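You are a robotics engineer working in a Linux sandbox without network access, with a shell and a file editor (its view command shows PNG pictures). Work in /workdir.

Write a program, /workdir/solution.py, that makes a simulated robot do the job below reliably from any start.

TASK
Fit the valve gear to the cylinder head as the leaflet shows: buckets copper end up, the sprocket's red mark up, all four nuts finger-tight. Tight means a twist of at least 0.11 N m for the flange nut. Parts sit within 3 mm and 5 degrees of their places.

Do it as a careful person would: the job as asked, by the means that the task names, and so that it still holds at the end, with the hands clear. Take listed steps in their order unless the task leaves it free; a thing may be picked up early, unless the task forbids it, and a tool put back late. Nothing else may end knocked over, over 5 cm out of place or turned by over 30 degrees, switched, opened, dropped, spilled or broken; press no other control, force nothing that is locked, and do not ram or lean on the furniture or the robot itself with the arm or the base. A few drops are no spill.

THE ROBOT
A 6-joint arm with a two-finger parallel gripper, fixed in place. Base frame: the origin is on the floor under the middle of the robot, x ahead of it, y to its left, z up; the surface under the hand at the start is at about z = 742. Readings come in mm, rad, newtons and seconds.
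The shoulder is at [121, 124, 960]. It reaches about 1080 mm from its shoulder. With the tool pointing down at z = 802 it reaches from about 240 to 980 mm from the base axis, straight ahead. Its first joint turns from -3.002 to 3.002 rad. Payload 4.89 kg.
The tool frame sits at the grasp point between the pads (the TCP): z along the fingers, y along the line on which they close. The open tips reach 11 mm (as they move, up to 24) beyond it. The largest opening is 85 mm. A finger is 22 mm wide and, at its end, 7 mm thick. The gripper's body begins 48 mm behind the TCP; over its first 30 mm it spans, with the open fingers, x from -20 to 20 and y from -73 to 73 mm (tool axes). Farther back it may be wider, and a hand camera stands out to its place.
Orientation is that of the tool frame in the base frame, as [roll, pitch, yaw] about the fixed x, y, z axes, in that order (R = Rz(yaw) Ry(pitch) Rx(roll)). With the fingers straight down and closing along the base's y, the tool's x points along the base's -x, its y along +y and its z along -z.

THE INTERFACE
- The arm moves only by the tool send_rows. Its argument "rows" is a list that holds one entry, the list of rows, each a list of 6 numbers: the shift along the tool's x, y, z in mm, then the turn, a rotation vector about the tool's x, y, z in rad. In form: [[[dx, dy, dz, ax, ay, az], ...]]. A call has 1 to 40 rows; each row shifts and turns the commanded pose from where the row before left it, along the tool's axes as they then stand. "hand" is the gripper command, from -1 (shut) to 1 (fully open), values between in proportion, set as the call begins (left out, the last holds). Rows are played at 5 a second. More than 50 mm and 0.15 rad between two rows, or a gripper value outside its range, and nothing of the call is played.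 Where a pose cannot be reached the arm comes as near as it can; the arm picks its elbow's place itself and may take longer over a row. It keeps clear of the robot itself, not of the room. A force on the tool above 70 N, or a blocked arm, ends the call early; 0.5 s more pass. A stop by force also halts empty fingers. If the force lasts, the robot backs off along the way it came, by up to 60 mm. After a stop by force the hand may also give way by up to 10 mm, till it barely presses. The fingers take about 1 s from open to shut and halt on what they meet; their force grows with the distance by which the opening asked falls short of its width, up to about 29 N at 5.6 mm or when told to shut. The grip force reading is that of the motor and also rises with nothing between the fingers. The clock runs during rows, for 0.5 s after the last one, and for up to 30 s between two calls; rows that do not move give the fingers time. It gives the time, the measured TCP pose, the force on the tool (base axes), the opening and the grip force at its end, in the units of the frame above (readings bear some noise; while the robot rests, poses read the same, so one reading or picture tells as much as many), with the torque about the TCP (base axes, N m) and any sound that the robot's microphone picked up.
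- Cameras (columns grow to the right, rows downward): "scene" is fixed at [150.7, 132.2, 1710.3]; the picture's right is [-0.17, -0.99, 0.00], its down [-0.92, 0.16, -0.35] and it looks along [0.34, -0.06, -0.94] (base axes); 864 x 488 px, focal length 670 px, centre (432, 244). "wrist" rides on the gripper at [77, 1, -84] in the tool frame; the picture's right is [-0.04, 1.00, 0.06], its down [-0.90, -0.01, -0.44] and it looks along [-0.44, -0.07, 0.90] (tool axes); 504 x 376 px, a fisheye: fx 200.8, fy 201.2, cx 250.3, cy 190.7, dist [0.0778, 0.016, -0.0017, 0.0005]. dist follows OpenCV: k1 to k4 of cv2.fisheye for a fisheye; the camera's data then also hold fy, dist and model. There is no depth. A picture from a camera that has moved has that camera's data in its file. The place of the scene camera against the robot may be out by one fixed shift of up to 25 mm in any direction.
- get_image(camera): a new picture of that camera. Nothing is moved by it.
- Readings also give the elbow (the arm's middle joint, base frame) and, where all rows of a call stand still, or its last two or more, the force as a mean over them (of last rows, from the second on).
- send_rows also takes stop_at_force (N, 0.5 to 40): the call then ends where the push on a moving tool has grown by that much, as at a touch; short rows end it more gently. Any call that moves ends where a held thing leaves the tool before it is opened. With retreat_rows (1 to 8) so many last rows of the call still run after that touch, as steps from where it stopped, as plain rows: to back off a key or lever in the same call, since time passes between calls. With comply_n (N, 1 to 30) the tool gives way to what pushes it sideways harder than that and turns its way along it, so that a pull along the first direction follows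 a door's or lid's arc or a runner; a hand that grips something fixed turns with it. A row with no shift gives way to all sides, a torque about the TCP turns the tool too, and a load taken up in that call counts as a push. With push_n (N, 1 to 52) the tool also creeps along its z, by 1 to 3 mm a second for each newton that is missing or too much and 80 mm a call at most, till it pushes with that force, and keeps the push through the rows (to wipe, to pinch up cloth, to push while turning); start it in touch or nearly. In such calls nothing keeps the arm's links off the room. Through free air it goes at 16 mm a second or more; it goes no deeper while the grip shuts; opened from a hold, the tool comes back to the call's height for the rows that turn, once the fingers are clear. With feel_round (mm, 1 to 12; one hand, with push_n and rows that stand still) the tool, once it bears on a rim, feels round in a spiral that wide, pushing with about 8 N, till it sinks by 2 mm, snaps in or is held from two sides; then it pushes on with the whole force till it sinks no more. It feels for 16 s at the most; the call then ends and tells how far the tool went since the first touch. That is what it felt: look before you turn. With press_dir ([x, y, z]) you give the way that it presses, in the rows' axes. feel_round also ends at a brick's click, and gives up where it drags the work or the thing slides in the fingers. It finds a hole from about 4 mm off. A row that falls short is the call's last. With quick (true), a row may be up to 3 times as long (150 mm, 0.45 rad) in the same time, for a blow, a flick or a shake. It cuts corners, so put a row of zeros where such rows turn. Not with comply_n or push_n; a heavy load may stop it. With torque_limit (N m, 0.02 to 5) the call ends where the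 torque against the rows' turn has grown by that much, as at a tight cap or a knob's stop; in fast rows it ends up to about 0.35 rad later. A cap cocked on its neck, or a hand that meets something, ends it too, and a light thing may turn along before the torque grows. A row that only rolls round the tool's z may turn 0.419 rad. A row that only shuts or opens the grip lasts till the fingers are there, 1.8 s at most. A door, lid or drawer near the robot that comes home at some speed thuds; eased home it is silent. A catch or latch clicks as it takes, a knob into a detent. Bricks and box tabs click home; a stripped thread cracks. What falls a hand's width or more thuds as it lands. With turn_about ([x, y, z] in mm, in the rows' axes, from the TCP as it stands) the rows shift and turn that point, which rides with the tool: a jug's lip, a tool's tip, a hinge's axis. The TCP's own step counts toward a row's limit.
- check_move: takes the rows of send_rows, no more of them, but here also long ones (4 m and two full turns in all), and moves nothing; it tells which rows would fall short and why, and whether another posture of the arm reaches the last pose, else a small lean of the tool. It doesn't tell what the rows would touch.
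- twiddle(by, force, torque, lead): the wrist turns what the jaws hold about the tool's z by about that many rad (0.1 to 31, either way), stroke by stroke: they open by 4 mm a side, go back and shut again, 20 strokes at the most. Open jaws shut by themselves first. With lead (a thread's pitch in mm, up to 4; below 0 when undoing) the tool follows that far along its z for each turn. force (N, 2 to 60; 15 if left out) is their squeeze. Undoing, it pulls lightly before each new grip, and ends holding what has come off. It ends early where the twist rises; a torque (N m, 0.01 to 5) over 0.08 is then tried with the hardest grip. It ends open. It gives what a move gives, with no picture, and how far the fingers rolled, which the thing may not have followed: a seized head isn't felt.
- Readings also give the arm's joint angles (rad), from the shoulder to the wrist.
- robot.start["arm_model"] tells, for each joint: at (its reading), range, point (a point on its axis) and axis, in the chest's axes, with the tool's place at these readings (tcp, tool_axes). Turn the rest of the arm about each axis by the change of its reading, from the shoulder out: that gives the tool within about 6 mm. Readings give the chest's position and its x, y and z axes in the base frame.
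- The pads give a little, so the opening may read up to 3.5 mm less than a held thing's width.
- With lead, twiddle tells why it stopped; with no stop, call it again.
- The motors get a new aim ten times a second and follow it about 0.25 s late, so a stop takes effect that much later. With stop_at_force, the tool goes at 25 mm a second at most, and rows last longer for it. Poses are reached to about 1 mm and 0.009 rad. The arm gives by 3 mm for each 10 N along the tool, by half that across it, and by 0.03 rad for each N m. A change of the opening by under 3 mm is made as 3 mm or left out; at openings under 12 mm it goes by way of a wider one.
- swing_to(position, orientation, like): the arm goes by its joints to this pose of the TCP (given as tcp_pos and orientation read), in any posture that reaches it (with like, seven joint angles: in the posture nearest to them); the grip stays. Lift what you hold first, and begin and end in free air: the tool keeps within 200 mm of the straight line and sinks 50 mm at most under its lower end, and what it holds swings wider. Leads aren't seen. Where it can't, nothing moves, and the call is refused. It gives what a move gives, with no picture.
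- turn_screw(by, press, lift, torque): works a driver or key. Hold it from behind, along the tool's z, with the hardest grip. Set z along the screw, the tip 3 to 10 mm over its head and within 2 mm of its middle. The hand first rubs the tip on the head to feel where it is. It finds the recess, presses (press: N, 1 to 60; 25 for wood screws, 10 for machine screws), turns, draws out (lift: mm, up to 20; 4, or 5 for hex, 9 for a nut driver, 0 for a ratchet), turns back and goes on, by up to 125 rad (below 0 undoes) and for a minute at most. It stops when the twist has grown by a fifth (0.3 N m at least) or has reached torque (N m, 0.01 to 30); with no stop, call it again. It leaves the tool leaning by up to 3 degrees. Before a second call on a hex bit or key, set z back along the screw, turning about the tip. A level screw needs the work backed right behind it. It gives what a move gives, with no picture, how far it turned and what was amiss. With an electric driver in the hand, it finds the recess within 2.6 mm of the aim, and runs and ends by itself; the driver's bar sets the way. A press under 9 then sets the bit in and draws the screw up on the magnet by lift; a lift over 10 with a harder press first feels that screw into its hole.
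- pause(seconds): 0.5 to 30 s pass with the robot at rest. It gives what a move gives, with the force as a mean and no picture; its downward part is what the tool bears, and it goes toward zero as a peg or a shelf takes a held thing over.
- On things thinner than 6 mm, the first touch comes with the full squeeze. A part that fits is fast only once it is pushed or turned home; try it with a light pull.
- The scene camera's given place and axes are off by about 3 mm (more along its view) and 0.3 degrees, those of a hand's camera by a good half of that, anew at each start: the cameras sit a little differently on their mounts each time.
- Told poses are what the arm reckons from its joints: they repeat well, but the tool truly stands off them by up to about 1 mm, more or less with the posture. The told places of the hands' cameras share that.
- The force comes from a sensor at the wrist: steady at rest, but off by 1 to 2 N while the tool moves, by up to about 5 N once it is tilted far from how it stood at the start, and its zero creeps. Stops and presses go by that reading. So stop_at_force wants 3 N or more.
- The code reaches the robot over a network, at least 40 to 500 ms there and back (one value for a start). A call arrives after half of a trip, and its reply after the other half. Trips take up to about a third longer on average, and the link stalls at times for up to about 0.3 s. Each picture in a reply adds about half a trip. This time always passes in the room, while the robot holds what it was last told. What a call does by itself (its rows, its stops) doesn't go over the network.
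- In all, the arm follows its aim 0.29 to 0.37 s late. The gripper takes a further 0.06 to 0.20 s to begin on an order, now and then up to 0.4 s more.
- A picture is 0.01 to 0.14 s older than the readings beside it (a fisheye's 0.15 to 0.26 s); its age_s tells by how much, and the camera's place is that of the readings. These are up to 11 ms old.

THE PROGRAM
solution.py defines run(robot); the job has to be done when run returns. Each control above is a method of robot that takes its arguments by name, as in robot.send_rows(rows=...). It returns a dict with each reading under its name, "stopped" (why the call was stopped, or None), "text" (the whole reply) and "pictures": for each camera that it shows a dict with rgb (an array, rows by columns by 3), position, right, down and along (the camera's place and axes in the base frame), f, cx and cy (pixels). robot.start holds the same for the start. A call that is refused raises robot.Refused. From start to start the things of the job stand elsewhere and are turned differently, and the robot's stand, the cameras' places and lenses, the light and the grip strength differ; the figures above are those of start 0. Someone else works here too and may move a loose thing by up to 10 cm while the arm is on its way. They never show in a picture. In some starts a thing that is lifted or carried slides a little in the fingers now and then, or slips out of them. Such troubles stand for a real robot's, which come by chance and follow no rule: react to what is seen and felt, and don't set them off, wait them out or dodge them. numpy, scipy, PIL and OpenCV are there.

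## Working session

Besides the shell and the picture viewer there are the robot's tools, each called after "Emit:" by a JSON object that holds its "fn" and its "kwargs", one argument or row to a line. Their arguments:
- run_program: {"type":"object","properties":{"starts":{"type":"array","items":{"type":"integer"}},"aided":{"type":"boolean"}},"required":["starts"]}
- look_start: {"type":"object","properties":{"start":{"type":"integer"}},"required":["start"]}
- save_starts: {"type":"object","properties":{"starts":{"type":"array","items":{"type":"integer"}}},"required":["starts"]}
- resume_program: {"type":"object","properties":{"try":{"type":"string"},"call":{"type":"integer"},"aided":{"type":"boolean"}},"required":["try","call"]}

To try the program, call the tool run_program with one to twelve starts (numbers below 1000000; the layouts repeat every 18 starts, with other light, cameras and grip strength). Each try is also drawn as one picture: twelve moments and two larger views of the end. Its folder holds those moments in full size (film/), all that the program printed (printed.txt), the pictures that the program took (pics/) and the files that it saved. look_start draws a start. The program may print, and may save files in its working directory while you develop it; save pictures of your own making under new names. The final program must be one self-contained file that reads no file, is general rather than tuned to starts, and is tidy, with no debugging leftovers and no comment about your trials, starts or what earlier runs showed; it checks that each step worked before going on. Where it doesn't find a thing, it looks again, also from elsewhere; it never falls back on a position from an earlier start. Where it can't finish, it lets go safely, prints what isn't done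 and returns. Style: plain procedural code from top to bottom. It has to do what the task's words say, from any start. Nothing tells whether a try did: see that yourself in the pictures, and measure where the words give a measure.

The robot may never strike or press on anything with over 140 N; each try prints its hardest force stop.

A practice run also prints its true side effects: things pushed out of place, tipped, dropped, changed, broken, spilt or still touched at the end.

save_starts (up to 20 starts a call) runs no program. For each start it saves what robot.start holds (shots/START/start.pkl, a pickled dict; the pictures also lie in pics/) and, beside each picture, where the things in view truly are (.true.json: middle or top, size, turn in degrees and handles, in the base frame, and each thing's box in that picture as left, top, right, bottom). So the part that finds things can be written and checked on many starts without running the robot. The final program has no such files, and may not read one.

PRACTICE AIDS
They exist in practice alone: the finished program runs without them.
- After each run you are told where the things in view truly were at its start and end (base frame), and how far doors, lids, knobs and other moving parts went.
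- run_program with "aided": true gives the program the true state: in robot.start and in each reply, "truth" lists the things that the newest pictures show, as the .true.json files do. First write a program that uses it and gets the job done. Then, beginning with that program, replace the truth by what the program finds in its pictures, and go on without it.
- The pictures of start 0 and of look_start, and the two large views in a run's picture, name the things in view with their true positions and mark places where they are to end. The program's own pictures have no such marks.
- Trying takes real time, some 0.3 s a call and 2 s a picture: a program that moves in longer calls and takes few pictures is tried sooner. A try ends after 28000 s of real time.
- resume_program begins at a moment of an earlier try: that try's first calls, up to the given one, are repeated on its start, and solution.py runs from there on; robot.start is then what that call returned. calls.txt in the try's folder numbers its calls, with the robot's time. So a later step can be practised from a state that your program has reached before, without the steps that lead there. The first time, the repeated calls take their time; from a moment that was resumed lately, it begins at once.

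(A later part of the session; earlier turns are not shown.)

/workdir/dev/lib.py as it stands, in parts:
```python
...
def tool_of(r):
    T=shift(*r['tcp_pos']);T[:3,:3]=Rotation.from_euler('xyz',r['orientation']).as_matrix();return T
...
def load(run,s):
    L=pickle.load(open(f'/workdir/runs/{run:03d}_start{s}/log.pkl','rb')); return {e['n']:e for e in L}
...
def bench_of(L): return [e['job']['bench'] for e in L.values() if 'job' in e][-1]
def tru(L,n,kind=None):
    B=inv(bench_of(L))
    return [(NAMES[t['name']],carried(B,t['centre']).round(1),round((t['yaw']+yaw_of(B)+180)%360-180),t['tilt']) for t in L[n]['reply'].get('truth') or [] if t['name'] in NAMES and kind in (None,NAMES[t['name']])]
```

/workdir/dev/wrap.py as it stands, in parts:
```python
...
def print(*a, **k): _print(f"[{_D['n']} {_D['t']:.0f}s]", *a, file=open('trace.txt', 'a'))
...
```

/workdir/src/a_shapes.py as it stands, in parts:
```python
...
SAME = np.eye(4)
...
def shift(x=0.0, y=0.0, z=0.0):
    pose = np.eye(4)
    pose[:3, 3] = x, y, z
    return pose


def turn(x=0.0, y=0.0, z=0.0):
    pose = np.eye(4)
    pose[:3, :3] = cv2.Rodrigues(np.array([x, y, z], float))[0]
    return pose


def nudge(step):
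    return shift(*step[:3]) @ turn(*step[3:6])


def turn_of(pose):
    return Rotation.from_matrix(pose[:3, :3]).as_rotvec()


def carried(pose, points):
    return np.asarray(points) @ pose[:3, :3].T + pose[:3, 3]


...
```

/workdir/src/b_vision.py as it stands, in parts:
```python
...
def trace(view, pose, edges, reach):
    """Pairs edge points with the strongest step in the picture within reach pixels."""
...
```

```bash
cd /workdir && cat > dev/ev.py <<'E'
# events from truth: python3 dev/ev.py RUN [starts]
exec(open('/workdir/dev/lib.py').read())
run=int(sys.argv[1]); starts=[int(a) for a in sys.argv[2:]] or sorted(int(d.split('start')[1]) for d in glob.glob(f'runs/{run:03d}_start*'))
for s in starts:
    L=load(run,s); B=inv(bench_of(L)); held=None; lifts=0; print('== start',s, 'grip',max(e['reply'].get('gripper_force',0) for e in L.values()))
    prev=[]
    for n,e in L.items():
        r=e['reply']
        if 'tcp_pos' not in r: continue
        T=B@tool_of(r); tr=tru(L,n)
        near=sorted(tr,key=lambda t:norm(t[1]-carried(T,[0,0,22])))[:1]
        if e['kw'].get('hand')==-1 and near and r['finger_gap']>5:
            held=(near[0][0],carried(inv(T),near[0][1]),near[0][3],T[:3,3]); lifts+=1; prev=tr; continue
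        if held and 'left the tool' in (r['stopped'] or ''):
            later=[t for m in range(n+1,min(n+14,max(L))) for t in tru(L,m,held[0]) if all(norm(t[1]-p[1])>3 for k in range(1,n-1) for p in tru(L,k,held[0]))]
            print(f'  [{n}] lift {lifts} DROP',held[0],'from',held[3].round(),'tool',T[:3,3].round(),r['stopped'][:18],'of',len(e['kw'].get('rows',[[0]])[0]),'->',later[-1][1:] if later else None); held=None
        elif held and (e['call']!='send_rows' or 'hand' in e['kw']): held=None
        elif held and near and near[0][0]==held[0]:
            d=carried(inv(T),near[0][1])-held[1]
            if norm(d)>2.2 or abs(near[0][3]-held[2])>2: print(f'  [{n}] lift {lifts} slide',held[0],d.round(1),'tilt',held[2],near[0][3],'stopped' if r['stopped'] else ''); held=(held[0],held[1]+d,near[0][3],held[3])
    for l in open(f'runs/{run:03d}_start{s}/trace.txt'):
        if not any(k in l for k in ('   ','put ','seated ','twiddle','END')): print('     ',l.strip()[:90])
E
python3 dev/ev.py 11 | grep -v "move was stopped" | cut -c1-200
```

```text
== start 18 grip 20.6
  [39] lift 1 DROP bucket from [-166.  -80.  -14.] tool [-141.  -59.  105.] stopped in row 7:  of 20 -> (array([-219.6,  -84.4,  -38.6]), -31, 180)
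  [175] lift 7 slide camshaft [-0.4  0.4 -0.6] tilt 11 0 
  [216] lift 9 slide cap [ 0.4 -0.9  2.4] tilt 1 2 
      [299 1174s] the nut does not get tight
      [333 1346s] the nut does not get tight
      [348 1362s] there is no way to take the nut
      [361 1380s] a nut could not be fitted
      [363 1380s] there is no way to take the nut
      [378 1397s] there is no way to take the nut
      [393 1415s] there is no way to take the nut
      [406 1433s] a nut could not be fitted
== start 20 grip 38.6
  [128] lift 5 slide pipe [-0.4 -1.4  5.8] tilt 1 0 
  [147] lift 6 slide camshaft [1.2 1.1 1. ] tilt 14 10 
      [225 448s] the nut is not where it was
      [284 818s] no nut is to be seen
      [297 834s] no nut is to be seen
      [310 850s] no nut is to be seen
      [323 866s] a nut could not be fitted
== start 22 grip 45.8
  [61] lift 2 DROP bucket from [ 88. -99. -13.] tool [ 33. -51. 105.] stopped in row 10: of 20 -> (array([ 45.4, -88.6, -37.9]), -12, 0)
  [105] lift 4 slide bucket [ 0.6 -0.6  7.2] tilt 0 1 
  [112] lift 4 slide bucket [ 2.1 -1.  -2.4] tilt 1 8 stopped
  [149] lift 6 slide pipe [ 1.5 -1.8 -0.2] tilt 0 0 
  [218] lift 9 slide cap [-0.4  1.6  1.4] tilt 0 0 
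  [237] lift 10 slide nut [ 1.  -0.2  0.5] tilt 0 4 
  [244] lift 10 slide nut [-1.1 -0.1 -0.2] tilt 4 0 stopped
      [275 694s] the nut does not get tight
      [334 1111s] no nut is to be seen
      [347 1134s] no nut is to be seen
      [360 1158s] no nut is to be seen
      [373 1182s] a nut could not be fitted
== start 23 grip 38.5
  [87] lift 3 slide bucket [0.4 0.  3.4] tilt 0 0 
  [127] lift 5 slide pipe [ 2.1  1.1 -0.2] tilt 1 1 
  [141] lift 6 DROP camshaft from [ -20. -155.    0.] tool [ -9. -91. 105.] stopped in row 5:  of 10 -> None
  [297] lift 11 slide nut [ 0.4  2.2 -0.3] tilt 0 0 
      [154 219s] no camshaft is to be seen
      [167 239s] no camshaft is to be seen
      [180 260s] a camshaft could not be fitted
      [247 370s] the nut does not get tight
      [332 933s] no nut is to be seen
      [350 958s] the nut is not where it was
      [368 983s] the nut is not where it was
      [381 999s] a nut could not be fitted
== start 24 grip 29.4
      [247 598s] the nut does not get tight
      [262 618s] there is no way to take the nut
      [277 641s] there is no way to take the nut
      [290 665s] a nut could not be fitted
      [315 856s] there is no way to take the nut
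      [330 878s] there is no way to take the nut
      [345 901s] there is no way to take the nut
      [358 924s] a nut could not be fitted
== start 25 grip 26.8
  [139] lift 5 slide pipe [-0.8 -0.8  2.9] tilt 0 0 
  [252] lift 10 slide nut [-0.7 -0.  -0. ] tilt 0 4 stopped
      [34 64s] the bucket is not where it was
      [258 631s] the nut does not get tight
      [321 1061s] no nut is to be seen
      [334 1079s] no nut is to be seen
      [347 1098s] no nut is to be seen
      [360 1117s] a nut could not be fitted
== start 26 grip 36.6
== start 27 grip 33.5
  [83] lift 3 DROP bucket from [-156.  119.  -13.] tool [-91.  28. 105.] stopped in row 10: of 22 -> (array([-123.1,   35.5,  -32.2]), -41, 0)
  [176] lift 7 slide camshaft [-0.7 -0.6 -0.7] tilt 0 9 stopped
  [317] lift 13 slide nut [-0.8 -0.3  0.5] tilt 0 4 stopped
      [289 920s] the nut does not get tight
      [323 1049s] the nut does not get tight
      [336 1074s] no nut is to be seen
      [349 1097s] a nut could not be fitted
      [349 1097s] no nut is to be seen
      [362 1120s] no nut is to be seen
      [375 1144s] no nut is to be seen
      [388 1167s] a nut could not be fitted
== start 29 grip 23.8
  [145] lift 6 slide camshaft [ 0.3 -0.1 -1. ] tilt 12 0 
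== start 32 grip 37.6
  [150] lift 6 slide camshaft [ 0.6 -1.   0.1] tilt 12 1 
== start 33 grip 36.3
      [196 326s] the nut is not where it was
== start 35 grip 44.5
```

```bash
cd /workdir && cat > dev/t9.py <<'E'
exec(open('/workdir/dev/lib.py').read())
for s in (18,20,22,23,24,25,26,27,29,32,33,35):
    L=load(11,s); B=inv(bench_of(L))
    fin=[t[1] for t in tru(L,max(n for n in L if L[n]['reply'].get('truth')),'cap')]
    for n,e in L.items():
        if e['call']=='twiddle' and L[n-1]['call']!='twiddle':
            T=B@tool_of(L[n-1]['reply']); 
            f=lambda m:sorted(tru(L,m,'nut'),key=lambda t:norm(t[1]-carried(T,[0,0,22])))[0]
            m=n;out=[]
            while L[m]['call']=='twiddle':
                r=L[m]['reply']; out.append(f"{r.get('fingers rolled')} z{carried(B,r['tcp_pos'])[2]:.0f} n{f(m)[1][2]:.0f}/{f(m)[3]} {(r['stopped'] or '')[4:9]}"); m+=1
            print(s,n,'tool',T[:3,3].round(1),'nut',f(n-1)[1],f(n-1)[3],'gap',L[n-1]['reply']['finger_gap'],(L[n-1]['reply']['stopped'] or '')[11:17],'|',' | '.join(out[:4]))
E
python3 dev/t9.py | cut -c1-220
```

```text
18 245 tool [-49.9 -24.8  76.6] nut [-49.9 -24.2  54.7] 0 gap 12.9 row 5: | 18.5 z73 n51/0  | 15.708 z70 n48/0  | 7.522 z69 n48/0 twist
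18 269 tool [-49.9  24.4  77. ] nut [-49.   23.9  54.8] 0 gap 13.3 row 5: | 18.5 z73 n51/0  | 15.708 z71 n48/0  | 6.946 z71 n48/0 twist
18 294 tool [ 50.4 -23.6  76.1] nut [ 50.6 -24.3  54.8] 0 gap 12.9 row 5: | 18.675 z74 n51/0  | 15.708 z72 n48/0  | 12.584 z70 n48/0  | 5.969 z69 n48/0 
18 328 tool [ 50.2 -25.3  83.4] nut [ 50.4 -26.3  61.8] 0 gap 12.9 row 3: | 18.675 z82 n62/0  | 12.566 z80 n48/0 grip  | 0.0 z80 n48/0 jaws  | 0.0 z80 n48/0 jaws 
20 215 tool [-50.  -23.3  75.7] nut [-49.2 -24.5  53.6] 0 gap 13.3 row 5: | 18.675 z73 n51/0  | 15.708 z70 n47/0  | 3.176 z69 n47/0 twist
20 256 tool [-50.1  23.8  76.2] nut [-49.4  23.9  53.7] 0 gap 14.8 row 5: | 18.675 z73 n51/0  | 15.708 z72 n47/0  | 3.822 z71 n47/0 twist
20 279 tool [ 49.9 -24.2  75.9] nut [ 49.8 -24.6  53.3] 0 gap 13.3 row 4: | 18.85 z73 n50/0  | 15.708 z71 n46/0  | 2.269 z70 n46/0 twist
22 245 tool [-50.4 -23.3  77. ] nut [-50.7 -24.1  55.2] 0 gap 13.3 row 5: | 18.5 z72 n51/0  | 15.708 z70 n48/0  | 3.491 z70 n47/0 twist
22 270 tool [-50.8  22.6  79.6] nut [-51.4  22.3  59.2] 1 gap 13.3 row 4: | 2.793 z77 n47/0 grip  | 0.0 z77 n47/0 jaws  | 0.0 z77 n47/0 jaws  | 0.0 z77 n47/0 jaws 
22 306 tool [-50.1  24.4  77.4] nut [-51.2  23.7  55.2] 0 gap 12.7 row 5: | 18.5 z74 n51/0  | 15.708 z72 n48/0  | 3.491 z72 n47/0 twist
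22 329 tool [ 50.8 -24.2  80. ] nut [ 50.4 -25.   59.1] 1 gap 13.3 row 4: | 18.675 z76 n52/0  | 15.708 z73 n48/0  | 5.271 z73 n47/0 twist
23 242 tool [-50.7 -25.9  81.2] nut [-51.2 -25.1  59.7] 0 gap 14.7 row 4: | 2.793 z78 n-43/99 grip  | 0.0 z78 n-43/99 jaws  | 0.0 z78 n-43/99 jaws  | 0.0 z78 n-43/99 jaws 
23 278 tool [-50.  -24.9  75.7] nut [-51.  -23.7  55.7] 0 gap 13.3 row 5: | 18.5 z72 n52/0  | 15.708 z69 n49/0  | 3.176 z68 n48/0 twist
23 305 tool [-49.9  22.6  76.3] nut [-50.5  23.9  55.8] 0 gap 12.9 row 4: | 18.5 z73 n52/0  | 15.708 z71 n49/0  | 3.56 z71 n48/0 twist
23 327 tool [ 50.1 -24.   76.5] nut [ 50.  -23.9  55.7] 0 gap 12.9 row 5: | 18.675 z74 n52/0  | 15.708 z71 n49/0  | 3.176 z70 n48/0 twist
24 217 tool [-50.  -24.9  76.1] nut [-50.2 -23.2  55.3] 0 gap 13.1 row 5: | 18.151 z73 n51/0  | 15.708 z70 n48/0  | 3.508 z70 n47/0 twist
24 242 tool [-51.4  22.2  80.1] nut [-51.6  23.6  59.4] 0 gap 14.8 row 4: | 2.443 z81 n48/96 grip  | 0.0 z81 n48/96 jaws  | 0.0 z81 n48/96 jaws  | 0.0 z81 n48/96 jaws 
24 308 tool [ 50.1 -24.3  76.2] nut [ 50.4 -23.6  55.3] 0 gap 14.8 row 5: | 18.326 z74 n51/0  | 15.708 z72 n48/0  | 3.159 z72 n47/0 twist
25 227 tool [-49.9 -24.9  76.6] nut [-49.7 -24.   55. ] 0 gap 14.4 row 6: | 18.326 z73 n51/0  | 15.708 z71 n48/0  | 9.407 z69 n47/0  | 1.658 z70 n47/0 twist
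25 253 tool [-50.4  22.   81.3] nut [-50.7  22.1  59. ] 4 gap 13.2 row 4: | 2.618 z81 n48/98 grip  | 0.0 z81 n48/98 jaws  | 0.0 z81 n48/98 jaws  | 0.0 z81 n48/98 jaws 
25 293 tool [-50.   23.6  76.7] nut [-49.9  24.1  55. ] 0 gap 14.9 row 5: | 18.326 z73 n51/0  | 15.708 z70 n48/0  | 3.962 z70 n47/0 twist
25 316 tool [ 50.5 -25.4  80.8] nut [ 50. -26.  59.] 1 gap 14.9 row 4: | 18.5 z78 n52/0  | 15.708 z76 n49/0  | 7.645 z76 n47/0 twist
26 211 tool [-49.8 -24.1  76.1] nut [-50.6 -23.6  54.9] 0 gap 13.1 row 5: | 18.675 z72 n51/0  | 15.708 z69 n48/0  | 3.159 z69 n48/0 twist
26 230 tool [-50.   24.3  76. ] nut [-50.   23.9  54.9] 0 gap 14.4 row 6: | 18.675 z72 n51/0  | 15.708 z69 n48/0  | 3.473 z68 n48/0 twist
26 249 tool [ 49.7 -25.7  77.1] nut [ 50.2 -23.9  54.9] 0 gap 12.8 row 5: | 18.85 z74 n51/0  | 15.708 z72 n48/0  | 2.199 z72 n48/0 twist
26 269 tool [50.2 24.1 75.3] nut [50.1 24.3 54.9] 0 gap 13.1 row 6: | 18.85 z72 n51/0  | 15.708 z70 n48/0  | 3.159 z70 n48/0 twist
27 240 tool [-49.9 -24.8  75.3] nut [-49.5 -23.6  54.7] 0 gap 14.5 row 5: | 18.326 z73 n51/0  | 15.708 z70 n48/0  | 1.92 z70 n48/0 twist
27 261 tool [-50.   24.3  75.8] nut [-50.2  23.9  54.8] 0 gap 14.8 row 5: | 18.326 z74 n51/0  | 12.566 z72 n49/0  | 3.176 z71 n48/0 twist
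27 284 tool [ 49.5 -24.9  80.6] nut [ 49.6 -25.3  60.7] 0 gap 14.8 row 3: | 18.675 z89 n60/5  | 0.0 z91 n59/9 jaws  | 0.0 z91 n59/9 jaws  | 0.0 z91 n59/8 jaws 
27 318 tool [ 49.8 -25.2  80.9] nut [ 50.3 -24.7  59.7] 4 gap 13.2 row 3: | 18.675 z89 n60/4  | 0.0 z91 n59/15 grip  | 0.0 z92 n59/15 jaws  | 0.0 z92 n59/15 jaws 
29 209 tool [-49.6 -24.5  77.7] nut [-49.6 -24.   55.3] 0 gap 14.7 row 5: | 18.5 z74 n51/0  | 15.708 z72 n48/0  | 7.313 z71 n47/0  | 2.025 z70 n47/0 twist
29 237 tool [-49.8  21.9  76.2] nut [-50.3  24.1  55.4] 0 gap 13.2 row 4: | 18.5 z72 n51/0  | 15.708 z70 n48/0  | 7.679 z70 n47/0  | 1.012 z70 n47/0 twist
29 259 tool [ 50.4 -24.5  75.9] nut [ 50.9 -23.8  55.2] 0 gap 14.5 row 5: | 18.675 z73 n51/0  | 15.708 z72 n48/0  | 4.311 z71 n47/0 twist
29 282 tool [50.4 23.5 75.8] nut [50.2 24.3 55.3] 0 gap 14.5 row 4: | 18.675 z73 n51/0  | 15.708 z71 n48/0  | 3.578 z69 n47/0 twist
32 216 tool [-50.3 -25.6  77. ] nut [-50.2 -24.1  56.5] 0 gap 13.2 row 4: | 18.675 z75 n52/0  | 15.708 z72 n48/0  | 5.341 z71 n48/0 twist
32 239 tool [-49.9  23.3  76.7] nut [-49.7  24.   55.5] 0 gap 13.2 row 5: | 18.675 z75 n52/0  | 15.708 z72 n48/0  | 3.176 z71 n48/0 twist
32 262 tool [ 49.9 -24.2  76.8] nut [ 50.2 -23.5  55.5] 0 gap 13.2 row 6: | 18.85 z73 n52/0  | 15.708 z70 n48/0  | 2.269 z69 n48/0 twist
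32 285 tool [49.8 24.  75.5] nut [50.  23.9 55.5] 0 gap 12.7 row 5: | 18.85 z72 n52/0  | 15.708 z69 n48/0  | 3.176 z69 n48/0 twist
33 227 tool [-49.9 -24.2  76.1] nut [-50.3 -23.8  54.7] 0 gap 14.3 row 6: | 18.675 z73 n52/0  | 15.708 z69 n49/0  | 3.491 z69 n48/0 twist
33 251 tool [-49.5  24.3  75. ] nut [-49.6  23.6  54.6] 0 gap 14.3 row 5: | 18.675 z72 n52/0  | 15.708 z68 n49/0  | 3.491 z68 n48/0 twist
33 274 tool [ 50.2 -22.6  76. ] nut [ 50.3 -24.   54.7] 0 gap 13.2 row 6: | 18.85 z74 n52/0  | 15.708 z72 n49/0  | 2.217 z71 n48/0 twist
33 297 tool [50.3 23.3 75.1] nut [50.3 24.1 54.6] 0 gap 13.2 row 5: | 18.85 z73 n52/0  | 15.708 z71 n49/0  | 3.159 z70 n48/0 twist
35 209 tool [-50.4 -23.4  75.6] nut [-50.7 -24.1  54.9] 0 gap 14.8 row 5: | 18.675 z73 n51/0  | 15.708 z70 n48/0  | 3.526 z69 n47/0 twist
35 234 tool [-50.4  23.4  76.1] nut [-50.8  24.1  54.8] 0 gap 14.8 row 5: | 18.675 z73 n51/0  | 15.708 z71 n48/0  | 2.251 z71 n47/0 twist
35 258 tool [ 49.6 -25.5  75.6] nut [ 49.2 -24.7  54.8] 0 gap 13.1 row 5: | 18.85 z72 n51/0  | 15.708 z70 n48/0  | 2.251 z69 n47/0 twist
35 282 tool [49.3 23.  76.1] nut [49.  23.5 54.8] 0 gap 12.7 row 6: | 18.85 z73 n51/0  | 15.708 z71 n48/0  | 3.159 z70 n47/0 twist
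```

```bash
cd /workdir && cat > dev/t10.py <<'E'
exec(open('/workdir/dev/lib.py').read())
st=pickle.load(open('shots/0/start.pkl','rb')); M=st['arm_model']
def fk(q):
    T=SAME;ax=[]
    for a,p,d,qq in zip(M['at'],M['point'],M['axis'],q):
        ax.append((carried(T,p),T[:3,:3]@d)); T=T@shift(*p)@turn(*(np.array(d)*(qq-a)))@shift(*-np.array(p))
    tcp=carried(T,M['tcp'])
    return np.array([np.r_[np.cross(d,tcp-p),d] for p,d in ax]).T
if __name__=='__main__':
  print({k:v for k,v in M.items() if k in('range','axis','point')})
  L=load(11,26); C=None; 
  for n,e in L.items():
    r=e['reply']
    if 'tcp_pos' not in r or e['call'] in('get_image','check_move'): continue
    T=tool_of(r)
    if e['call']!='send_rows': C=None; continue
    if r['stopped']: C=T; print(n,'reset'); continue
    if C is None: continue
    J=np.delete(fk(r['joint angles']),2,1); C0=C; last=None
    for row in e['kw']['rows'][0]:
        if any(row): last=np.r_[C[:3,:3]@row[:3],C[:3,:3]@row[3:]]
        C=C@nudge(row)
    err=np.r_[(T-C)[:3,3],turn_of(T@inv(C))]
    print(n,len(e['kw']['rows'][0]),'err',err[:3].round(1),'dq',(np.linalg.solve(J,err)*1e3).round(1),'last',(np.linalg.solve(J,last)*1e3).round(1) if last is not None else '')
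E
python3 dev/t10.py | cut -c1-600 | head -50
```

```text
{'range': [[-2.96706, 2.96706], [-1.65806, 1.95477], [0.0, 0.0], [0.03491, 2.86234], [-1.15192, 4.76475], [-2.96706, 2.96706], [-3.05433, 3.05433]], 'point': [[60.0, 0.0, 0.0], [121.0, 123.8, 0.0], [121.0, 123.8, 0.0], [24.8, 25.1, 422.9], [367.7, -143.9, 336.1], [423.8, -30.0, 336.1], [513.6, -74.3, 236.2]], 'axis': [[0.0, 0.0, 1.0], [0.4423, 0.8969, 0.0], [0.0, 0.0, 0.0], [0.4423, 0.8969, 0.0], [-0.4423, -0.8969, 0.0], [-0.8969, 0.4423, -0.0011], [0.0009, -0.0007, -1.0]]}
89 reset
90 1 err [0.3 0.2 1.3] dq [ 0.6 -2.2 -1.  -3.2 -0.   0.6] last 
91 3 err [0.  0.1 0.5] dq [ 0.1 -1.  -0.2 -1.1 -0.   0.1] last [-0.  -6.6 -3.4 -9.9  0.  -0. ]
92 4 err [-0.1  0.4  0.9] dq [ 0.1 -2.1  0.2 -1.9 -0.   0.1] last [ -0.  -38.  -33.5 -71.5   0.   -0. ]
95 14 err [ 0.8 -0.3  0.7] dq [ 0.4  0.5 -2.7 -1.4 -0.5  9. ] last [  6.1  53.8 -81.9 -28.1  -0.    6.1]
97 6 err [ 0.3 -0.6  0.6] dq [-0.9 -1.   0.8  3.2 -1.8  7.4] last [ 0.1 34.6 14.1 48.6  0.3 -2.1]
99 2 err [ 1.  -0.8  0.9] dq [-0.3 -0.4 -1.1  2.8 -1.7  7.7] last [ 0.5  8.9  0.8  8.3 -0.1  0.7]
100 1 err [ 1.3 -0.4  1. ] dq [ 0.6 -1.3  1.2  7.1 -1.5  8.2] last [-0.6 -0.6  1.8  0.4 -0.1 -0.2]
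101 1 err [ 0.8 -0.4  1.2] dq [ 0.  -3.1  4.8 11.6 -1.4  7.3] last [-0.9  0.9 -2.3 -4.2 -0.2 -0.5]
102 1 err [ 0.7 -1.3  0.3] dq [-1.9  0.4 -0.6  3.7 -3.4  5. ] last [ 0.5  1.9 -3.6 -4.6 -0.2  0.9]
103 1 err [ 0.9 -0.8  0.4] dq [ 2.5  0.8 -1.5  3.7  5.9 11.1] last [ 1.9 -3.6  5.5  7.9  2.1  2.2]
104 7 err [ 1.3 -0.4  0.5] dq [ 3.6  0.1  0.5  7.9  6.1 11.9] last [-0.6  4.9  1.4  6.1 -1.3 -0.8]
105 1 err [ 1.2 -0.5  0.5] dq [-0.2 -0.8  2.3  9.1 -2.9  8.1] last 
107 19 err [ 0.2  0.6 -0. ] dq [ 1.7 -1.2  2.7  3.9  2.6  6.4] last [-0.3 42.  23.3 65.3  0.  -0.3]
109 3 err [0.6 0.8 0. ] dq [ 1.9 -2.3  5.7  9.6  1.2  2.9] last [-1.1  4.4  5.1 10.5 -3.   0.1]
110 1 err [0.2 0.4 0.1] dq [ 1.8 -0.5  1.   1.5  3.1  7.3] last [-0.2  1.2 -3.1 -5.6  1.4  3.4]
111 1 err [0.8 0.6 0.1] dq [ 2.  -1.5  3.4  6.2  0.9  3.9] last [ 0.  -1.8  4.8  8.1 -1.9 -4.3]
112 1 err [ 0.4  0.  -0.4] dq [1.4 0.9 0.1 1.8 1.7 7.6] last [-0.2  1.  -2.5 -4.7  2.2  3.4]
113 1 err [0.3 1.  0.5] dq [ 2.  -1.8  1.2 -1.1  2.2 11.7] last [ 0.6 -2.4  3.4  4.5 -0.8 -3.8]
114 9 err [0.1 0.9 0.4] dq [ 0.3 -3.7  6.8  9.  -0.7  4.3] last [-0.1  3.3  1.   4.4 -0.1 -0.4]
115 1 err [0.6 0.1 0.2] dq [ 0.7 -1.6  4.1  8.3 -0.7  4.7] last 
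116 3 err [0.4 0.4 0.7] dq [ 0.6 -3.1  4.6  7.4 -0.7  4.7] last [ 0.  -6.6 -3.1 -9.7  0.   0. ]
117 4 err [0.3 0.8 0.8] dq [ 0.6 -4.3  5.7  7.3 -0.7  4.6] last [  0.  -43.6 -39.5 -83.1   0.    0. ]
120 11 err [ 1.8  0.1 -0.4] dq [4.1 2.9 0.1 7.7 1.1 8.7] last [ 81.5 -27.8  25.5  -3.3  -0.3  83.7]
122 5 err [1.5 0.1 0.1] dq [ 3.9  0.8  2.  10.9  1.8  9.4] last [ 0.4 43.6 20.9 65.2  0.3  7.1]
124 3 err [2.4 0.4 0.1] dq [ 4.9  3.7 -4.2  0.7 -0.1 10.4] last [  0.4   9.7   2.1  10.9   0.2 -10.2]
125 1 err [1.8 0.3 0.1] dq [ 3.5  2.4 -2.5  1.7 -0.6  9.1] last [-1.2 -2.7  6.  10.1  1.7 -1.2]
126 1 err [1.4 0.3 0.2] dq [ 2.3  1.1 -1.2  2.2 -1.1  7.8] last [ 1.4  1.3 -1.7 -0.9  0.6  1.4]
127 7 err [ 1.8 -0.5 -0.7] dq [ 1.3  4.6 -1.9  5.6 -1.7  6.9] last [ 0.2  7.8  2.3 10.1  0.1  0.2]
128 1 err [ 1.8 -0.5 -0.7] dq [ 1.3  4.6 -1.9  5.6 -1.7  6.9] last 
130 14 err [0.6 0.1 0.6] dq [ 0.  -2.7  4.4  8.6 -2.5  4.3] last [-0.1 38.2 28.1 66.3 -0.  -0.1]
132 3 err [0.3 0.4 0.7] dq [ 1.5 -1.7  0.9  0.8  1.8 11. ] last [-0.7  6.1  1.4  5.9 -0.7  0.5]
133 1 err [ 0.3 -0.   0.9] dq [-1.3 -2.1  1.6  2.3 -4.3  4.5] last [-1.5 -0.8  3.3  7.6 -4.4 -6.7]
134 1 err [ 0.4 -0.6  0.9] dq [-0.4 -1.9  2.   6.1 -1.4  1.7] last [ 2.7  0.4 -0.6 -1.4  6.2  6.4]
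135 1 err [ 0.2 -0.4  0.8] dq [ 1.2 -0.1 -1.9 -1.3  2.9  8.5] last [-0.9 -0.2 -0.5 -3.8 -2.9  2.9]
136 1 err [-0.  -0.2  0.5] dq [-1.5 -1.4  1.4  2.  -3.2  2.1] last [-1.6 -1.7  3.9  7.3 -4.4 -6.8]
137 8 err [0.1 0.4 0.9] dq [ 0.9 -2.5  1.7  1.5  1.   7.7] last [0.3 3.1 1.3 4.3 0.8 0.8]
138 1 err [0.1 0.3 0.9] dq [ 1.1 -1.7 -0.2 -1.4  1.7  8. ] last 
139 3 err [0.1 0.2 0.5] dq [ 1.  -1.   0.  -0.5  1.7  7.8] last [-0.  -5.7 -3.6 -9.4  0.  -0. ]
140 3 err [0.1 0.5 1. ] dq [ 1.2 -1.9 -0.1 -1.6  1.7  8.1] last [ -0.1 -49.2 -45.7 -94.9   0.   -0.1]
143 26 err [ 1.1  1.2 -0. ] dq [ 3.7 -3.   4.6  6.8 -0.1  9.8] last [ -10.   -21.5   20.1   -2.5    0.1 -146.9]
145 5 err [1.1 0.8 0.1] dq [-0.2 -1.   1.  -0.3 -5.4  6.4] last [ -4.3  61.   32.3 102.1  -6.4  -4.4]
147 2 err [ 0.9  1.1 -0.1] dq [ 0.3 -1.1  1.7  0.3 -4.3  6.3] last [ 2.6 14.   4.5 20.2  3.8  2.9]
148 7 err [0.8 1.1 0.5] dq [ 0.7 -2.8  1.1 -2.  -3.2  6. ] last [-0.1  8.3  2.  10.4 -0.2  0. ]
149 1 err [1.  1.  0.5] dq [ 0.4 -2.8  2.   0.5 -4.3  5.8] last 
151 10 err [0.5 0.9 0.8] dq [-0.3 -3.2  2.8  1.6 -3.9  7.2] last [ -0.3  64.   38.3 102.3   0.   -0.3]
153 3 err [0.7 0.7 0.2] dq [ 0.  -1.8  2.8  3.4 -3.6  8.4] last [-0.4  5.8  2.4  8.1 -0.1 -0.7]
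154 7 err [0.8 0.7 1.1] dq [ 0.1 -3.5  2.8  3.  -3.8  7.4] last [-0.   3.2  1.6  4.8 -0.  -0.2]
155 1 err [0.8 0.7 1.1] dq [ 0.1 -3.5  2.8  3.  -3.8  7.4] last 
```

```bash
cd /workdir && cat > dev/seq.py <<'E'
# python3 dev/seq.py RUN START FROM TO
exec(open('/workdir/dev/lib.py').read())
run,s,a,b=map(int,sys.argv[1:5]); L=load(run,s); B=inv(bench_of(L))
tr={}
for l in open(f'runs/{run:03d}_start{s}/trace.txt'):
    if l.startswith('[') and l[1].isdigit(): tr.setdefault(int(l[1:].split()[0]),[]).append(l.split(']',1)[1].strip())
for n in range(a,min(b,max(L))+1):
    e=L[n]; r=e['reply']
    if 'tcp_pos' in r and e['call'] not in('get_image','check_move'):
        T=B@tool_of(r); near=sorted(tru(L,n),key=lambda t:norm(t[1]-carried(T,[0,0,22])))[:1]
        print(n,e['call'][:4],len(e['kw'].get('rows',[[]])[0]),T[:3,3].round(1),'lean',(T[:2,2]*1e3).round().astype(int),'F',(B[:3,:3]@r['ft_force']).round(1),'g',r['finger_gap'],*(near[0] if near else ()))
    for l in tr.get(n,[]): print('     ',l[:150])
E
python3 dev/seq.py 11 25 245 253; python3 dev/seq.py 11 22 262 270;  python3 dev/seq.py 11 24 234 242; python3 - <<'E'
import pickle
L=pickle.load(open('/workdir/runs/011_start25/log.pkl','rb'))
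for n in (252,253,229): print(L[n-1]['reply']['text'][:520].replace('\n',' | '),'\n')
E
```

```text
245 send 10 [-50.5  22.4  92.4] lean [1 1] F [ 0.1  0.5 -0.1] g 14.4 nut [-50.7  22.1  70. ] 17 0
      held_as_seen nut at [-0.83  0.02 22.45] d [ 0.09 -0.09  0.01] turn [ 0. -0.  0.] m 0.56 gap 14.4
247 send 2 [-50.5  22.1  82.6] lean [1 1] F [ 0.4  0.1 -0.3] g 14.4 nut [-50.7  22.1  61. ] 17 0
248 send 1 [-49.7  23.1  82.6] lean [1 1] F [-0.4  0.2 -0.6] g 14.4 nut [-50.   22.7  61. ] 17 0
249 send 1 [-51.3  23.3  82.7] lean [1 1] F [ 0.3 -0.2 -0.6] g 14.4 nut [-50.7  23.5  61. ] 17 0
250 send 1 [-49.6  23.   82.7] lean [1 1] F [ 0.6  0.  -1.5] g 14.4 nut [-50.   22.7  61. ] 17 0
251 send 1 [-50.3  22.2  82.5] lean [-8 -5] F [ 0.5  1.1 -0.5] g 14.4 nut [-50.7  22.1  61. ] 17 0
252 send 6 [-50.4  22.   81.3] lean [-8 -5] F [-0.1  0.4 -1.2] g 13.2 nut [-50.7  22.1  59. ] 2 4
      stop: stopped in row 4: the force on the tool changed by as much a F [0.4, -0.2, -1.2] gap 13.2
      put nut head [-0.28 -0.5 ] touched True short 4.8 off [-0.14 -0.73]
253 twid 0 [-50.1  22.2  81.1] lean [-3 -4] F [0.6 0.1 0.1] g 0.0 nut [-47.2   9.1  48. ] -175 98
      twiddle 2.618 the grip shut on nothing [-50.1  22.2  81.1]
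262 send 9 [-49.5  23.8  91.2] lean [0 1] F [-0.4 -0.1  0.2] g 13.3 nut [-49.8  23.5  70.2] -179 0
      held_as_seen nut at [-0.56  0.05 21.11] d [0.05 0.   0.  ] turn [ 0.  0. -0.] m 0.61 gap 13.3
264 send 3 [-50.4  22.4  80.8] lean [0 1] F [-0.8  0.2  0. ] g 13.3 nut [-51.4  22.3  60.2] -179 0
265 send 1 [-51.2  22.5  80.8] lean [0 1] F [-0.4 -0.4  0.1] g 13.3 nut [-51.4  22.3  60.2] -179 0
266 send 1 [-50.3  23.2  81.4] lean [-2  1] F [-0.8 -1.   0. ] g 13.3 nut [-50.6  22.9  61.2] -179 0
267 send 1 [-50.6  23.2  81.1] lean [0 1] F [-0.6 -0.7 -0.3] g 13.3 nut [-50.6  22.9  61.2] -179 0
268 send 1 [-50.8  22.4  81.3] lean [0 1] F [-0.5 -0.8 -0.1] g 13.3 nut [-51.4  22.3  61.2] -179 0
269 send 6 [-50.8  22.6  79.6] lean [0 1] F [-0.6 -0.4 -0.1] g 13.3 nut [-51.4  22.3  59.2] -179 1
      stop: stopped in row 4: the force on the tool changed by as much a F [0.1, 0.7, -0.1] gap 13.3
      put nut head [-0.6  -0.64] touched True short 4.5 off [-0.21 -0.15]
270 twid 0 [-51.   22.7  77.1] lean [0 1] F [-1.2 -0.2 -0.3] g 0.0 cap [-51.4  -0.6  31.2] -180 0
      twiddle 2.793 the grip shut on nothing [-51.   22.7  77.1]
234 send 12 [-49.8  21.7  91.1] lean [-3 -7] F [-0.1 -0.1 -0.1] g 14.8 nut [-49.6  22.7  70.4] 36 1
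      held_as_seen nut at [-1.33 -0.21 21.11] d [-0.06 -0.17  0.  ] turn [-0.  0.  0.] m 0.61 gap 14.8
236 send 3 [-50.5  23.   81.4] lean [-3  4] F [-0.4 -0.3 -0.2] g 14.8 nut [-50.9  24.3  60.4] 36 0
237 send 1 [-49.8  21.9  81.4] lean [9 2] F [-0.2 -0.1 -0.5] g 14.8 nut [-50.2  23.5  61.4] 36 0
238 send 1 [-51.2  21.9  80.8] lean [-4  2] F [ 0.1 -0.9 -0.1] g 14.8 nut [-51.6  23.6  60.4] 36 1
239 send 1 [-50.4  22.7  81.4] lean [-3  0] F [-0.3 -0.5 -0.5] g 14.8 nut [-50.9  24.3  60.4] 36 0
240 send 1 [-50.8  21.2  81.3] lean [ 2 -6] F [ 0.1 -0.6 -0.5] g 14.8 nut [-51.   22.9  60.4] 36 1
241 send 6 [-51.4  22.2  80.1] lean [ 4 -3] F [-0.  -0.1  0.4] g 14.8 nut [-51.6  23.6  59.4] 36 0
      stop: stopped in row 4: the force on the tool changed by as much a F [-0.1, -0.1, 0.4] gap 14.8
      put nut head [-0.4  -0.47] touched True short 5.0 off [-0.77 -0.02]
242 twid 0 [-51.8  22.8  81.3] lean [1 2] F [ 0.  -0.5 -0.4] g 0.0 nut [-48.1  12.1  48.4] 166 96
      twiddle 2.443 the grip shut on nothing [-51.8  22.8  81.3]
t: 599.3 | tcp_pos: [582.7, -293.2, 876.3] | orientation: [3.134, -0.005, 2.412] | ft_force: [0.4, -0.2, -1.2] | moment: [0.03, 0.05, 0.01] | finger_gap: 13.2 | gripper_force: 25.5 | joint angles: [-0.74, 0.408, 0.0, 1.794, 2.197, 1.564, -0.01] | elbow: [188.8, -109.2, 1350.0] | joints allow a turn about the tool's z of: [2.967, -2.967] | chest position: [0.1, -0.0, 960.3] | chest axes: [[1.0, 0.0, 0.0], [0.0, 1.0, 0.0], [0.0, 0.0, 1.0]] | stopped in row 4: the force on the tool changed by as much as was asked; the commanded pose now lies 

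t: 619.2 | tcp_pos: [582.7, -293.6, 876.1] | orientation: [3.137, -0.003, 2.932] | ft_force: [-0.3, -0.5, 0.1] | mean force: [-0.21, -0.67, 1.53] | moment: [0.06, -0.02, 0.01] | finger_gap: 0.0 | gripper_force: 20.9 | joint angles: [-0.738, 0.41, 0.0, 1.792, 2.196, 1.567, -0.529] | elbow: [189.9, -108.9, 1350.0] | chest position: [0.1, -0.0, 960.3] | chest axes: [[1.0, 0.0, 0.0], [0.0, 1.0, 0.0], [0.0, 0.0, 1.0]] | fingers rolled: 2.618 | strokes: 2 | stopped: the grip shut on nothing 

t: 538.5 | tcp_pos: [547.3, -263.0, 864.5] | orientation: [-3.136, -0.003, -0.442] | ft_force: [0.2, -0.3, -1.0] | mean force: [0.41, -0.49, -0.96] | moment: [0.04, 0.03, 0.0] | finger_gap: 20.9 | gripper_force: 0.0 | joint angles: [-0.742, 0.333, 0.0, 1.948, 2.281, 1.564, 2.84] | elbow: [167.0, -89.1, 1362.0] | chest position: [0.1, -0.0, 960.3] | chest axes: [[1.0, 0.0, 0.0], [0.0, 1.0, 0.0], [0.0, 0.0, 1.0]] | fingers rolled: 9.407 | strokes: 8 
```

```bash
cd /workdir && cat > dev/t10.py <<'E'
exec(open('/workdir/dev/lib.py').read())
for s,a,b in ((25,245,252),(22,262,269),(24,234,241),(26,107,114)):
    L=load(11,s); C=tool_of(L[a]['reply'])
    for n in range(a+1,b+1):
        e=L[n]
        if e['call']!='send_rows': continue
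        for row in e['kw']['rows'][0]: C=C@nudge(row)
        T=tool_of(e['reply']);T0=tool_of(L[a]['reply'])
        print(n,e['reply']['tcp_pos'],'cmd',(C-T0)[:3,3],'meas',(T-T0)[:3,3].round(1),'cmd',(turn_of(C@inv(T0))*1e3).round(),'meas',(turn_of(T@inv(T0))*1e3).round(),e['reply']['orientation'])
    print()
print(load(11,25)[252]['reply']['text'][420:])
E
python3 dev/t10.py | cut -c1-220
```

```text
247 [582.9, -293.2, 877.6] cmd [ 0.05 -0.4  -9.95] meas [-0.2  0.2 -9.8] cmd [ 2.  1. -1.] meas [-0. -0. -0.] [-3.141, 0.0, 2.412]
248 [583.1, -294.5, 877.6] cmd [  0.3   -0.99 -10.09] meas [ 0.  -1.1 -9.8] cmd [ 3.  2. -2.] meas [-0. -0. -0.] [-3.141, 0.0, 2.412]
249 [584.3, -293.4, 877.7] cmd [  0.36  -0.29 -10.24] meas [ 1.2  0.  -9.7] cmd [ 5.  3. -3.] meas [-0. -0. -0.] [-3.141, 0.0, 2.412]
250 [582.9, -294.5, 877.7] cmd [ -0.79  -0.68 -10.48] meas [-0.2 -1.1 -9.7] cmd [ 7.  4. -4.] meas [-0. -0. -0.] [-3.141, 0.0, 2.412]
251 [582.8, -293.4, 877.5] cmd [ -0.54   0.03 -10.73] meas [-0.3  0.  -9.9] cmd [ 9.  4. -5.] meas [ 9. -2. -0.] [3.134, -0.005, 2.412]
252 [582.7, -293.2, 876.3] cmd [ -0.25  -0.38 -20.78] meas [ -0.4   0.2 -11.1] cmd [ 1.  7. -6.] meas [ 9. -2. -0.] [3.134, -0.005, 2.412]

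264 [561.5, -331.8, 881.6] cmd [ -0.21   1.45 -10.09] meas [ -0.6   1.6 -10.4] cmd [ 0.  0. -1.] meas [ 0. -0.  0.] [-3.14, 0.002, 2.478]
265 [562.1, -331.3, 881.6] cmd [ 0.17  1.29 -9.77] meas [  0.    2.1 -10.4] cmd [ 1.  0. -1.] meas [ 0. -0.  0.] [-3.14, 0.002, 2.478]
266 [562.1, -332.4, 882.2] cmd [-0.04  0.64 -9.46] meas [ 0.   1.  -9.8] cmd [ 1.  0. -2.] meas [ 2. -1.  0.] [3.141, 0.002, 2.478]
267 [562.2, -332.2, 881.9] cmd [-0.26  1.08 -9.74] meas [  0.1   1.2 -10.1] cmd [-0.  2. -2.] meas [ 0. -0.  0.] [-3.14, 0.002, 2.478]
268 [561.7, -331.5, 882.1] cmd [-0.57  1.33 -9.73] meas [-0.4  1.9 -9.9] cmd [-0.  2. -3.] meas [ 0. -0.  0.] [-3.14, 0.002, 2.478]
269 [561.9, -331.7, 880.4] cmd [ -0.41   0.86 -19.91] meas [ -0.2   1.7 -11.6] cmd [ 0.  2. -4.] meas [ 0. -0.  0.] [-3.14, 0.002, 2.478]

236 [227.5, 505.8, 881.0] cmd [ -0.31   0.81 -10.03] meas [ 0.3  1.3 -9.7] cmd [ 3. -7. -6.] meas [ 8. -7. -8.] [3.138, 0.0, -2.298]
237 [227.3, 504.6, 881.0] cmd [ -0.92   0.32 -10.35] meas [ 0.1  0.1 -9.7] cmd [-2. -7. -5.] meas [ -1. -15.  -9.] [-3.133, -0.002, -2.299]
238 [226.3, 505.5, 880.4] cmd [ -1.34   1.03 -10.67] meas [ -0.9   1.  -10.3] cmd [ 3.  1. -2.] meas [ 7. -5. -0.] [3.137, -0.002, -2.29]
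239 [227.4, 505.5, 881.0] cmd [ -0.75   0.84 -10.4 ] meas [ 0.2  1.  -9.7] cmd [-1. -1. -8.] meas [  5.  -5. -10.] [3.138, -0.004, -2.3]
240 [226.1, 504.7, 880.9] cmd [ -1.26   0.64 -10.72] meas [-1.1  0.2 -9.8] cmd [-3. -4. -4.] meas [ -3.  -5. -11.] [-3.14, -0.01, -2.301]
241 [226.3, 505.8, 879.7] cmd [ -0.51   1.22 -20.95] meas [ -0.9   1.3 -11. ] cmd [ 3. -7.  0.] meas [-2. -8. -9.] [-3.138, -0.007, -2.299]

109 [361.5, -504.4, 842.3] cmd [ -0.21   1.18 -10.44] meas [  0.2   1.4 -10.4] cmd [-0. -9. -4.] meas [ -3. -12.   0.] [3.138, 0.002, 0.876]
110 [360.7, -505.0, 842.3] cmd [ -0.61   0.97 -10.48] meas [ -0.6   0.8 -10.4] cmd [ 3. -7. -7.] meas [ 4. -6. -8.] [-3.136, 0.0, 0.868]
111 [361.7, -504.4, 842.3] cmd [ -0.22   1.35 -10.52] meas [  0.4   1.4 -10.4] cmd [ -1. -10.  -3.] meas [ -3. -12.   0.] [3.138, 0.001, 0.876]
112 [360.7, -505.2, 841.8] cmd [ -0.82   1.13 -10.56] meas [ -0.6   0.6 -10.9] cmd [ 1. -7. -6.] meas [ 3. -8. -8.] [-3.138, 0.0, 0.868]
113 [361.0, -503.6, 843.1] cmd [ -0.43   1.72 -10.1 ] meas [-0.3  2.2 -9.6] cmd [-2. -9. -2.] meas [ 1. -8. -7.] [-3.14, 0.001, 0.869]
114 [360.9, -504.7, 826.7] cmd [ -0.32   0.66 -26.44] meas [ -0.4   1.1 -26. ] cmd [ -3. -10.   1.] meas [ -5. -14.   2.] [3.135, 0.002, 0.878]

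stopped in row 4: the force on the tool changed by as much as was asked; the commanded pose now lies on the row's line, as far along as the tool got
```

```bash
cd /workdir && grep -A1 "put [bpc].*True" runs/011_start*/trace.txt | grep -v '^--' | sed 's/runs.011_start//; s/.trace.txt.//' | paste - - | cut -c1-200; grep -h "put " runs/011_start*/trace.txt | awk '{print $4}' | sort | uniq -c; python3 - <<'E'
import re,glob,numpy as np,collections
D=collections.defaultdict(list)
for f in glob.glob('/workdir/runs/011_start*/trace.txt'):
    first=True
    for l in open(f):
        v=[np.array(x.split(),float) for x in re.findall(r'\[([-\d\. e]+)\]',l)]
        if ' plan ' in l: give=tuple(np.round(v[1][:2]/25)*25); k=l.split()[3]; first=True
        if 'held_as' in l and first: D['held',k].append(np.r_[v[0][0],v[1]]); first=False
        if '] put' in l: D[k,give].append(v[0])
for k,v in sorted(D.items(),key=str): print(k[0],k[1] if k[0]=='held' else np.array(k[1]),len(v),np.mean(v,0).round(2),np.std(v,0).round(2))
E
```

```text
20[133 181s] put pipe head [0.07 0.25] touched True short 6.3 off [ 0.16 -0.03]	20[137 184s] seated pipe [ 0.4 -0.3  0.1] [ 0.01  0.   -0.01] 0.66
20[192 260s] put cap head [ 0.07 -0.05] touched True short 10.0 off [0.02 0.42]	20[196 263s] seated cap [ 0.6  0.1 -0.2] [-0.  0.  0.] 0.63
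22[112 225s] put bucket head [-0.1   0.05] touched True short 8.5 off [1.35 0.21]	22[116 231s] seated bucket [-0.1 -0.2 -0. ] [-0. -0.  0.] 0.82
23[50 77s] put bucket head [-0.14  0.3 ] touched True short 11.4 off [ 0.14 -0.17]	23[54 81s] seated bucket [-0.1  0.4 -0.1] [ 0. -0.  0.] 0.85
23[90 128s] put bucket head [ 0.23 -0.03] touched True short 14.9 off [-0.44 -0.2 ]	23[94 133s] seated bucket [-0.3  0.2 -0.1] [ 0. -0.  0.] 0.86
24[69 131s] put bucket head [ 0.24 -0.12] touched True short 10.4 off [-0.65  0.13]	24[73 136s] seated bucket [-0.6 -0.5 -0. ] [0. 0. 0.] 0.86
24[90 164s] put bucket head [ 0.14 -0.02] touched True short 10.8 off [-0.24  0.  ]	24[94 168s] seated bucket [-0.9  0.  -0.2] [-0. -0.  0.] 0.74
25[107 177s] put bucket head [-0.    0.04] touched True short 10.5 off [0.31 0.09]	25[111 181s] seated bucket [ 0.2 -0.5 -0.1] [ 0. -0.  0.] 0.84
25[142 234s] put pipe head [-0.01  0.22] touched True short 3.6 off [-0.37 -0.41]	25[146 239s] seated pipe [-0.3 -0.2  0. ] [-0.   -0.    0.01] 0.59
26[89 134s] put bucket head [0.12 0.28] touched True short 10.9 off [0.42 0.08]	26[93 139s] seated bucket [ 0.8  0.  -0.1] [-0. -0.  0.] 0.84
27[136 273s] put bucket head [-0.03  0.02] touched True short 8.5 off [-0.1  0.2]	27[140 278s] seated bucket [-0.6 -0.2 -0. ] [ 0. -0.  0.] 0.25
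27[158 315s] put pipe head [-0.13  0.26] touched True short 12.6 off [ 0.11 -0.17]	27[162 320s] seated pipe [-0.5 -0.4 -0. ] [ 0.   -0.   -0.01] 0.63
27[176 348s] put camshaft head [-0.07  0.11] touched True short 8.0 off [-0.4  -0.16]	27[180 354s] seated camshaft [-0.5 -0.1  5.1] [-0.01 -0.06 -0.01] 0.4
27[220 425s] put cap head [-0.13 -0.56] touched True short 11.5 off [-0.33  0.5 ]	27[224 430s] seated cap [-0.3 -0.6  0.2] [-0.    0.   -0.01] 0.51
29[109 174s] put bucket head [0.06 0.28] touched True short 11.6 off [ 0.2 -0.5]	29[113 179s] seated bucket [ 0.4 -0.2 -0.3] [-0.  0.  0.] 0.78
32[192 264s] put cap head [ 0.35 -0.7 ] touched True short 18.8 off [-0.03  0.44]	32[196 267s] seated cap [-0.2 -0.2 -0. ] [-0. -0. -0.] 0.65
33[129 221s] put pipe head [-0.11  0.51] touched True short 11.4 off [ 0.14 -1.02]	33[133 226s] seated pipe [-0.3 -0.2  0.1] [ 0.   -0.    0.01] 0.59
35[106 168s] put bucket head [-0.13 -0.27] touched True short 9.5 off [ 0.99 -0.02]	35[110 172s] seated bucket [ 0.3 -0.2 -0.2] [0. 0. 0.] 0.79
35[127 200s] put pipe head [-0.34  0.57] touched True short 11.8 off [ 0.03 -0.83]	35[131 204s] seated pipe [-0.5  2.   0.1] [-0.   -0.    0.02] 0.58
     48 bucket
     11 camshaft
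     24 cap
     46 nut
     12 pipe
bucket [-25.   0.] 12 [-0.1   0.07] [0.21 0.24]
bucket [-75.   0.] 12 [-0.18  0.04] [0.22 0.28]
bucket [25.  0.] 12 [ 0.08 -0.03] [0.1  0.15]
bucket [75.  0.] 12 [-0.01  0.05] [0.16 0.17]
camshaft [0. 0.] 11 [0.18 0.05] [0.27 0.17]
cap [-50.  -0.] 12 [-0.18 -0.34] [0.17 0.32]
cap [50. -0.] 12 [ 0.09 -0.49] [0.17 0.31]
held bucket 51 [-0.26 -0.31  0.04  0.03] [0.46 0.2  0.15 0.04]
held camshaft 12 [-5.11  0.05  0.08 -0.17] [0.49 0.18 0.14 0.1 ]
held cap 24 [-0.14 -0.08  0.01  0.01] [0.49 0.21 0.17 0.04]
held nut 46 [-0.19 -0.15  0.01 -0.01] [0.58 0.37 0.08 0.03]
held pipe 12 [ 0.17  0.04 -0.01  0.01] [0.67 0.4  0.12 0.03]
nut [-50. -25.] 13 [-0.28 -0.63] [0.21 0.39]
nut [-50.  25.] 14 [-0.32 -0.44] [0.22 0.23]
nut [ 50. -25.] 14 [ 0.12 -0.7 ] [0.1  0.37]
nut [50. 25.] 5 [ 0.3  -0.34] [0.06 0.12]
pipe [-0. 50.] 12 [-0.06  0.37] [0.26 0.14]
```

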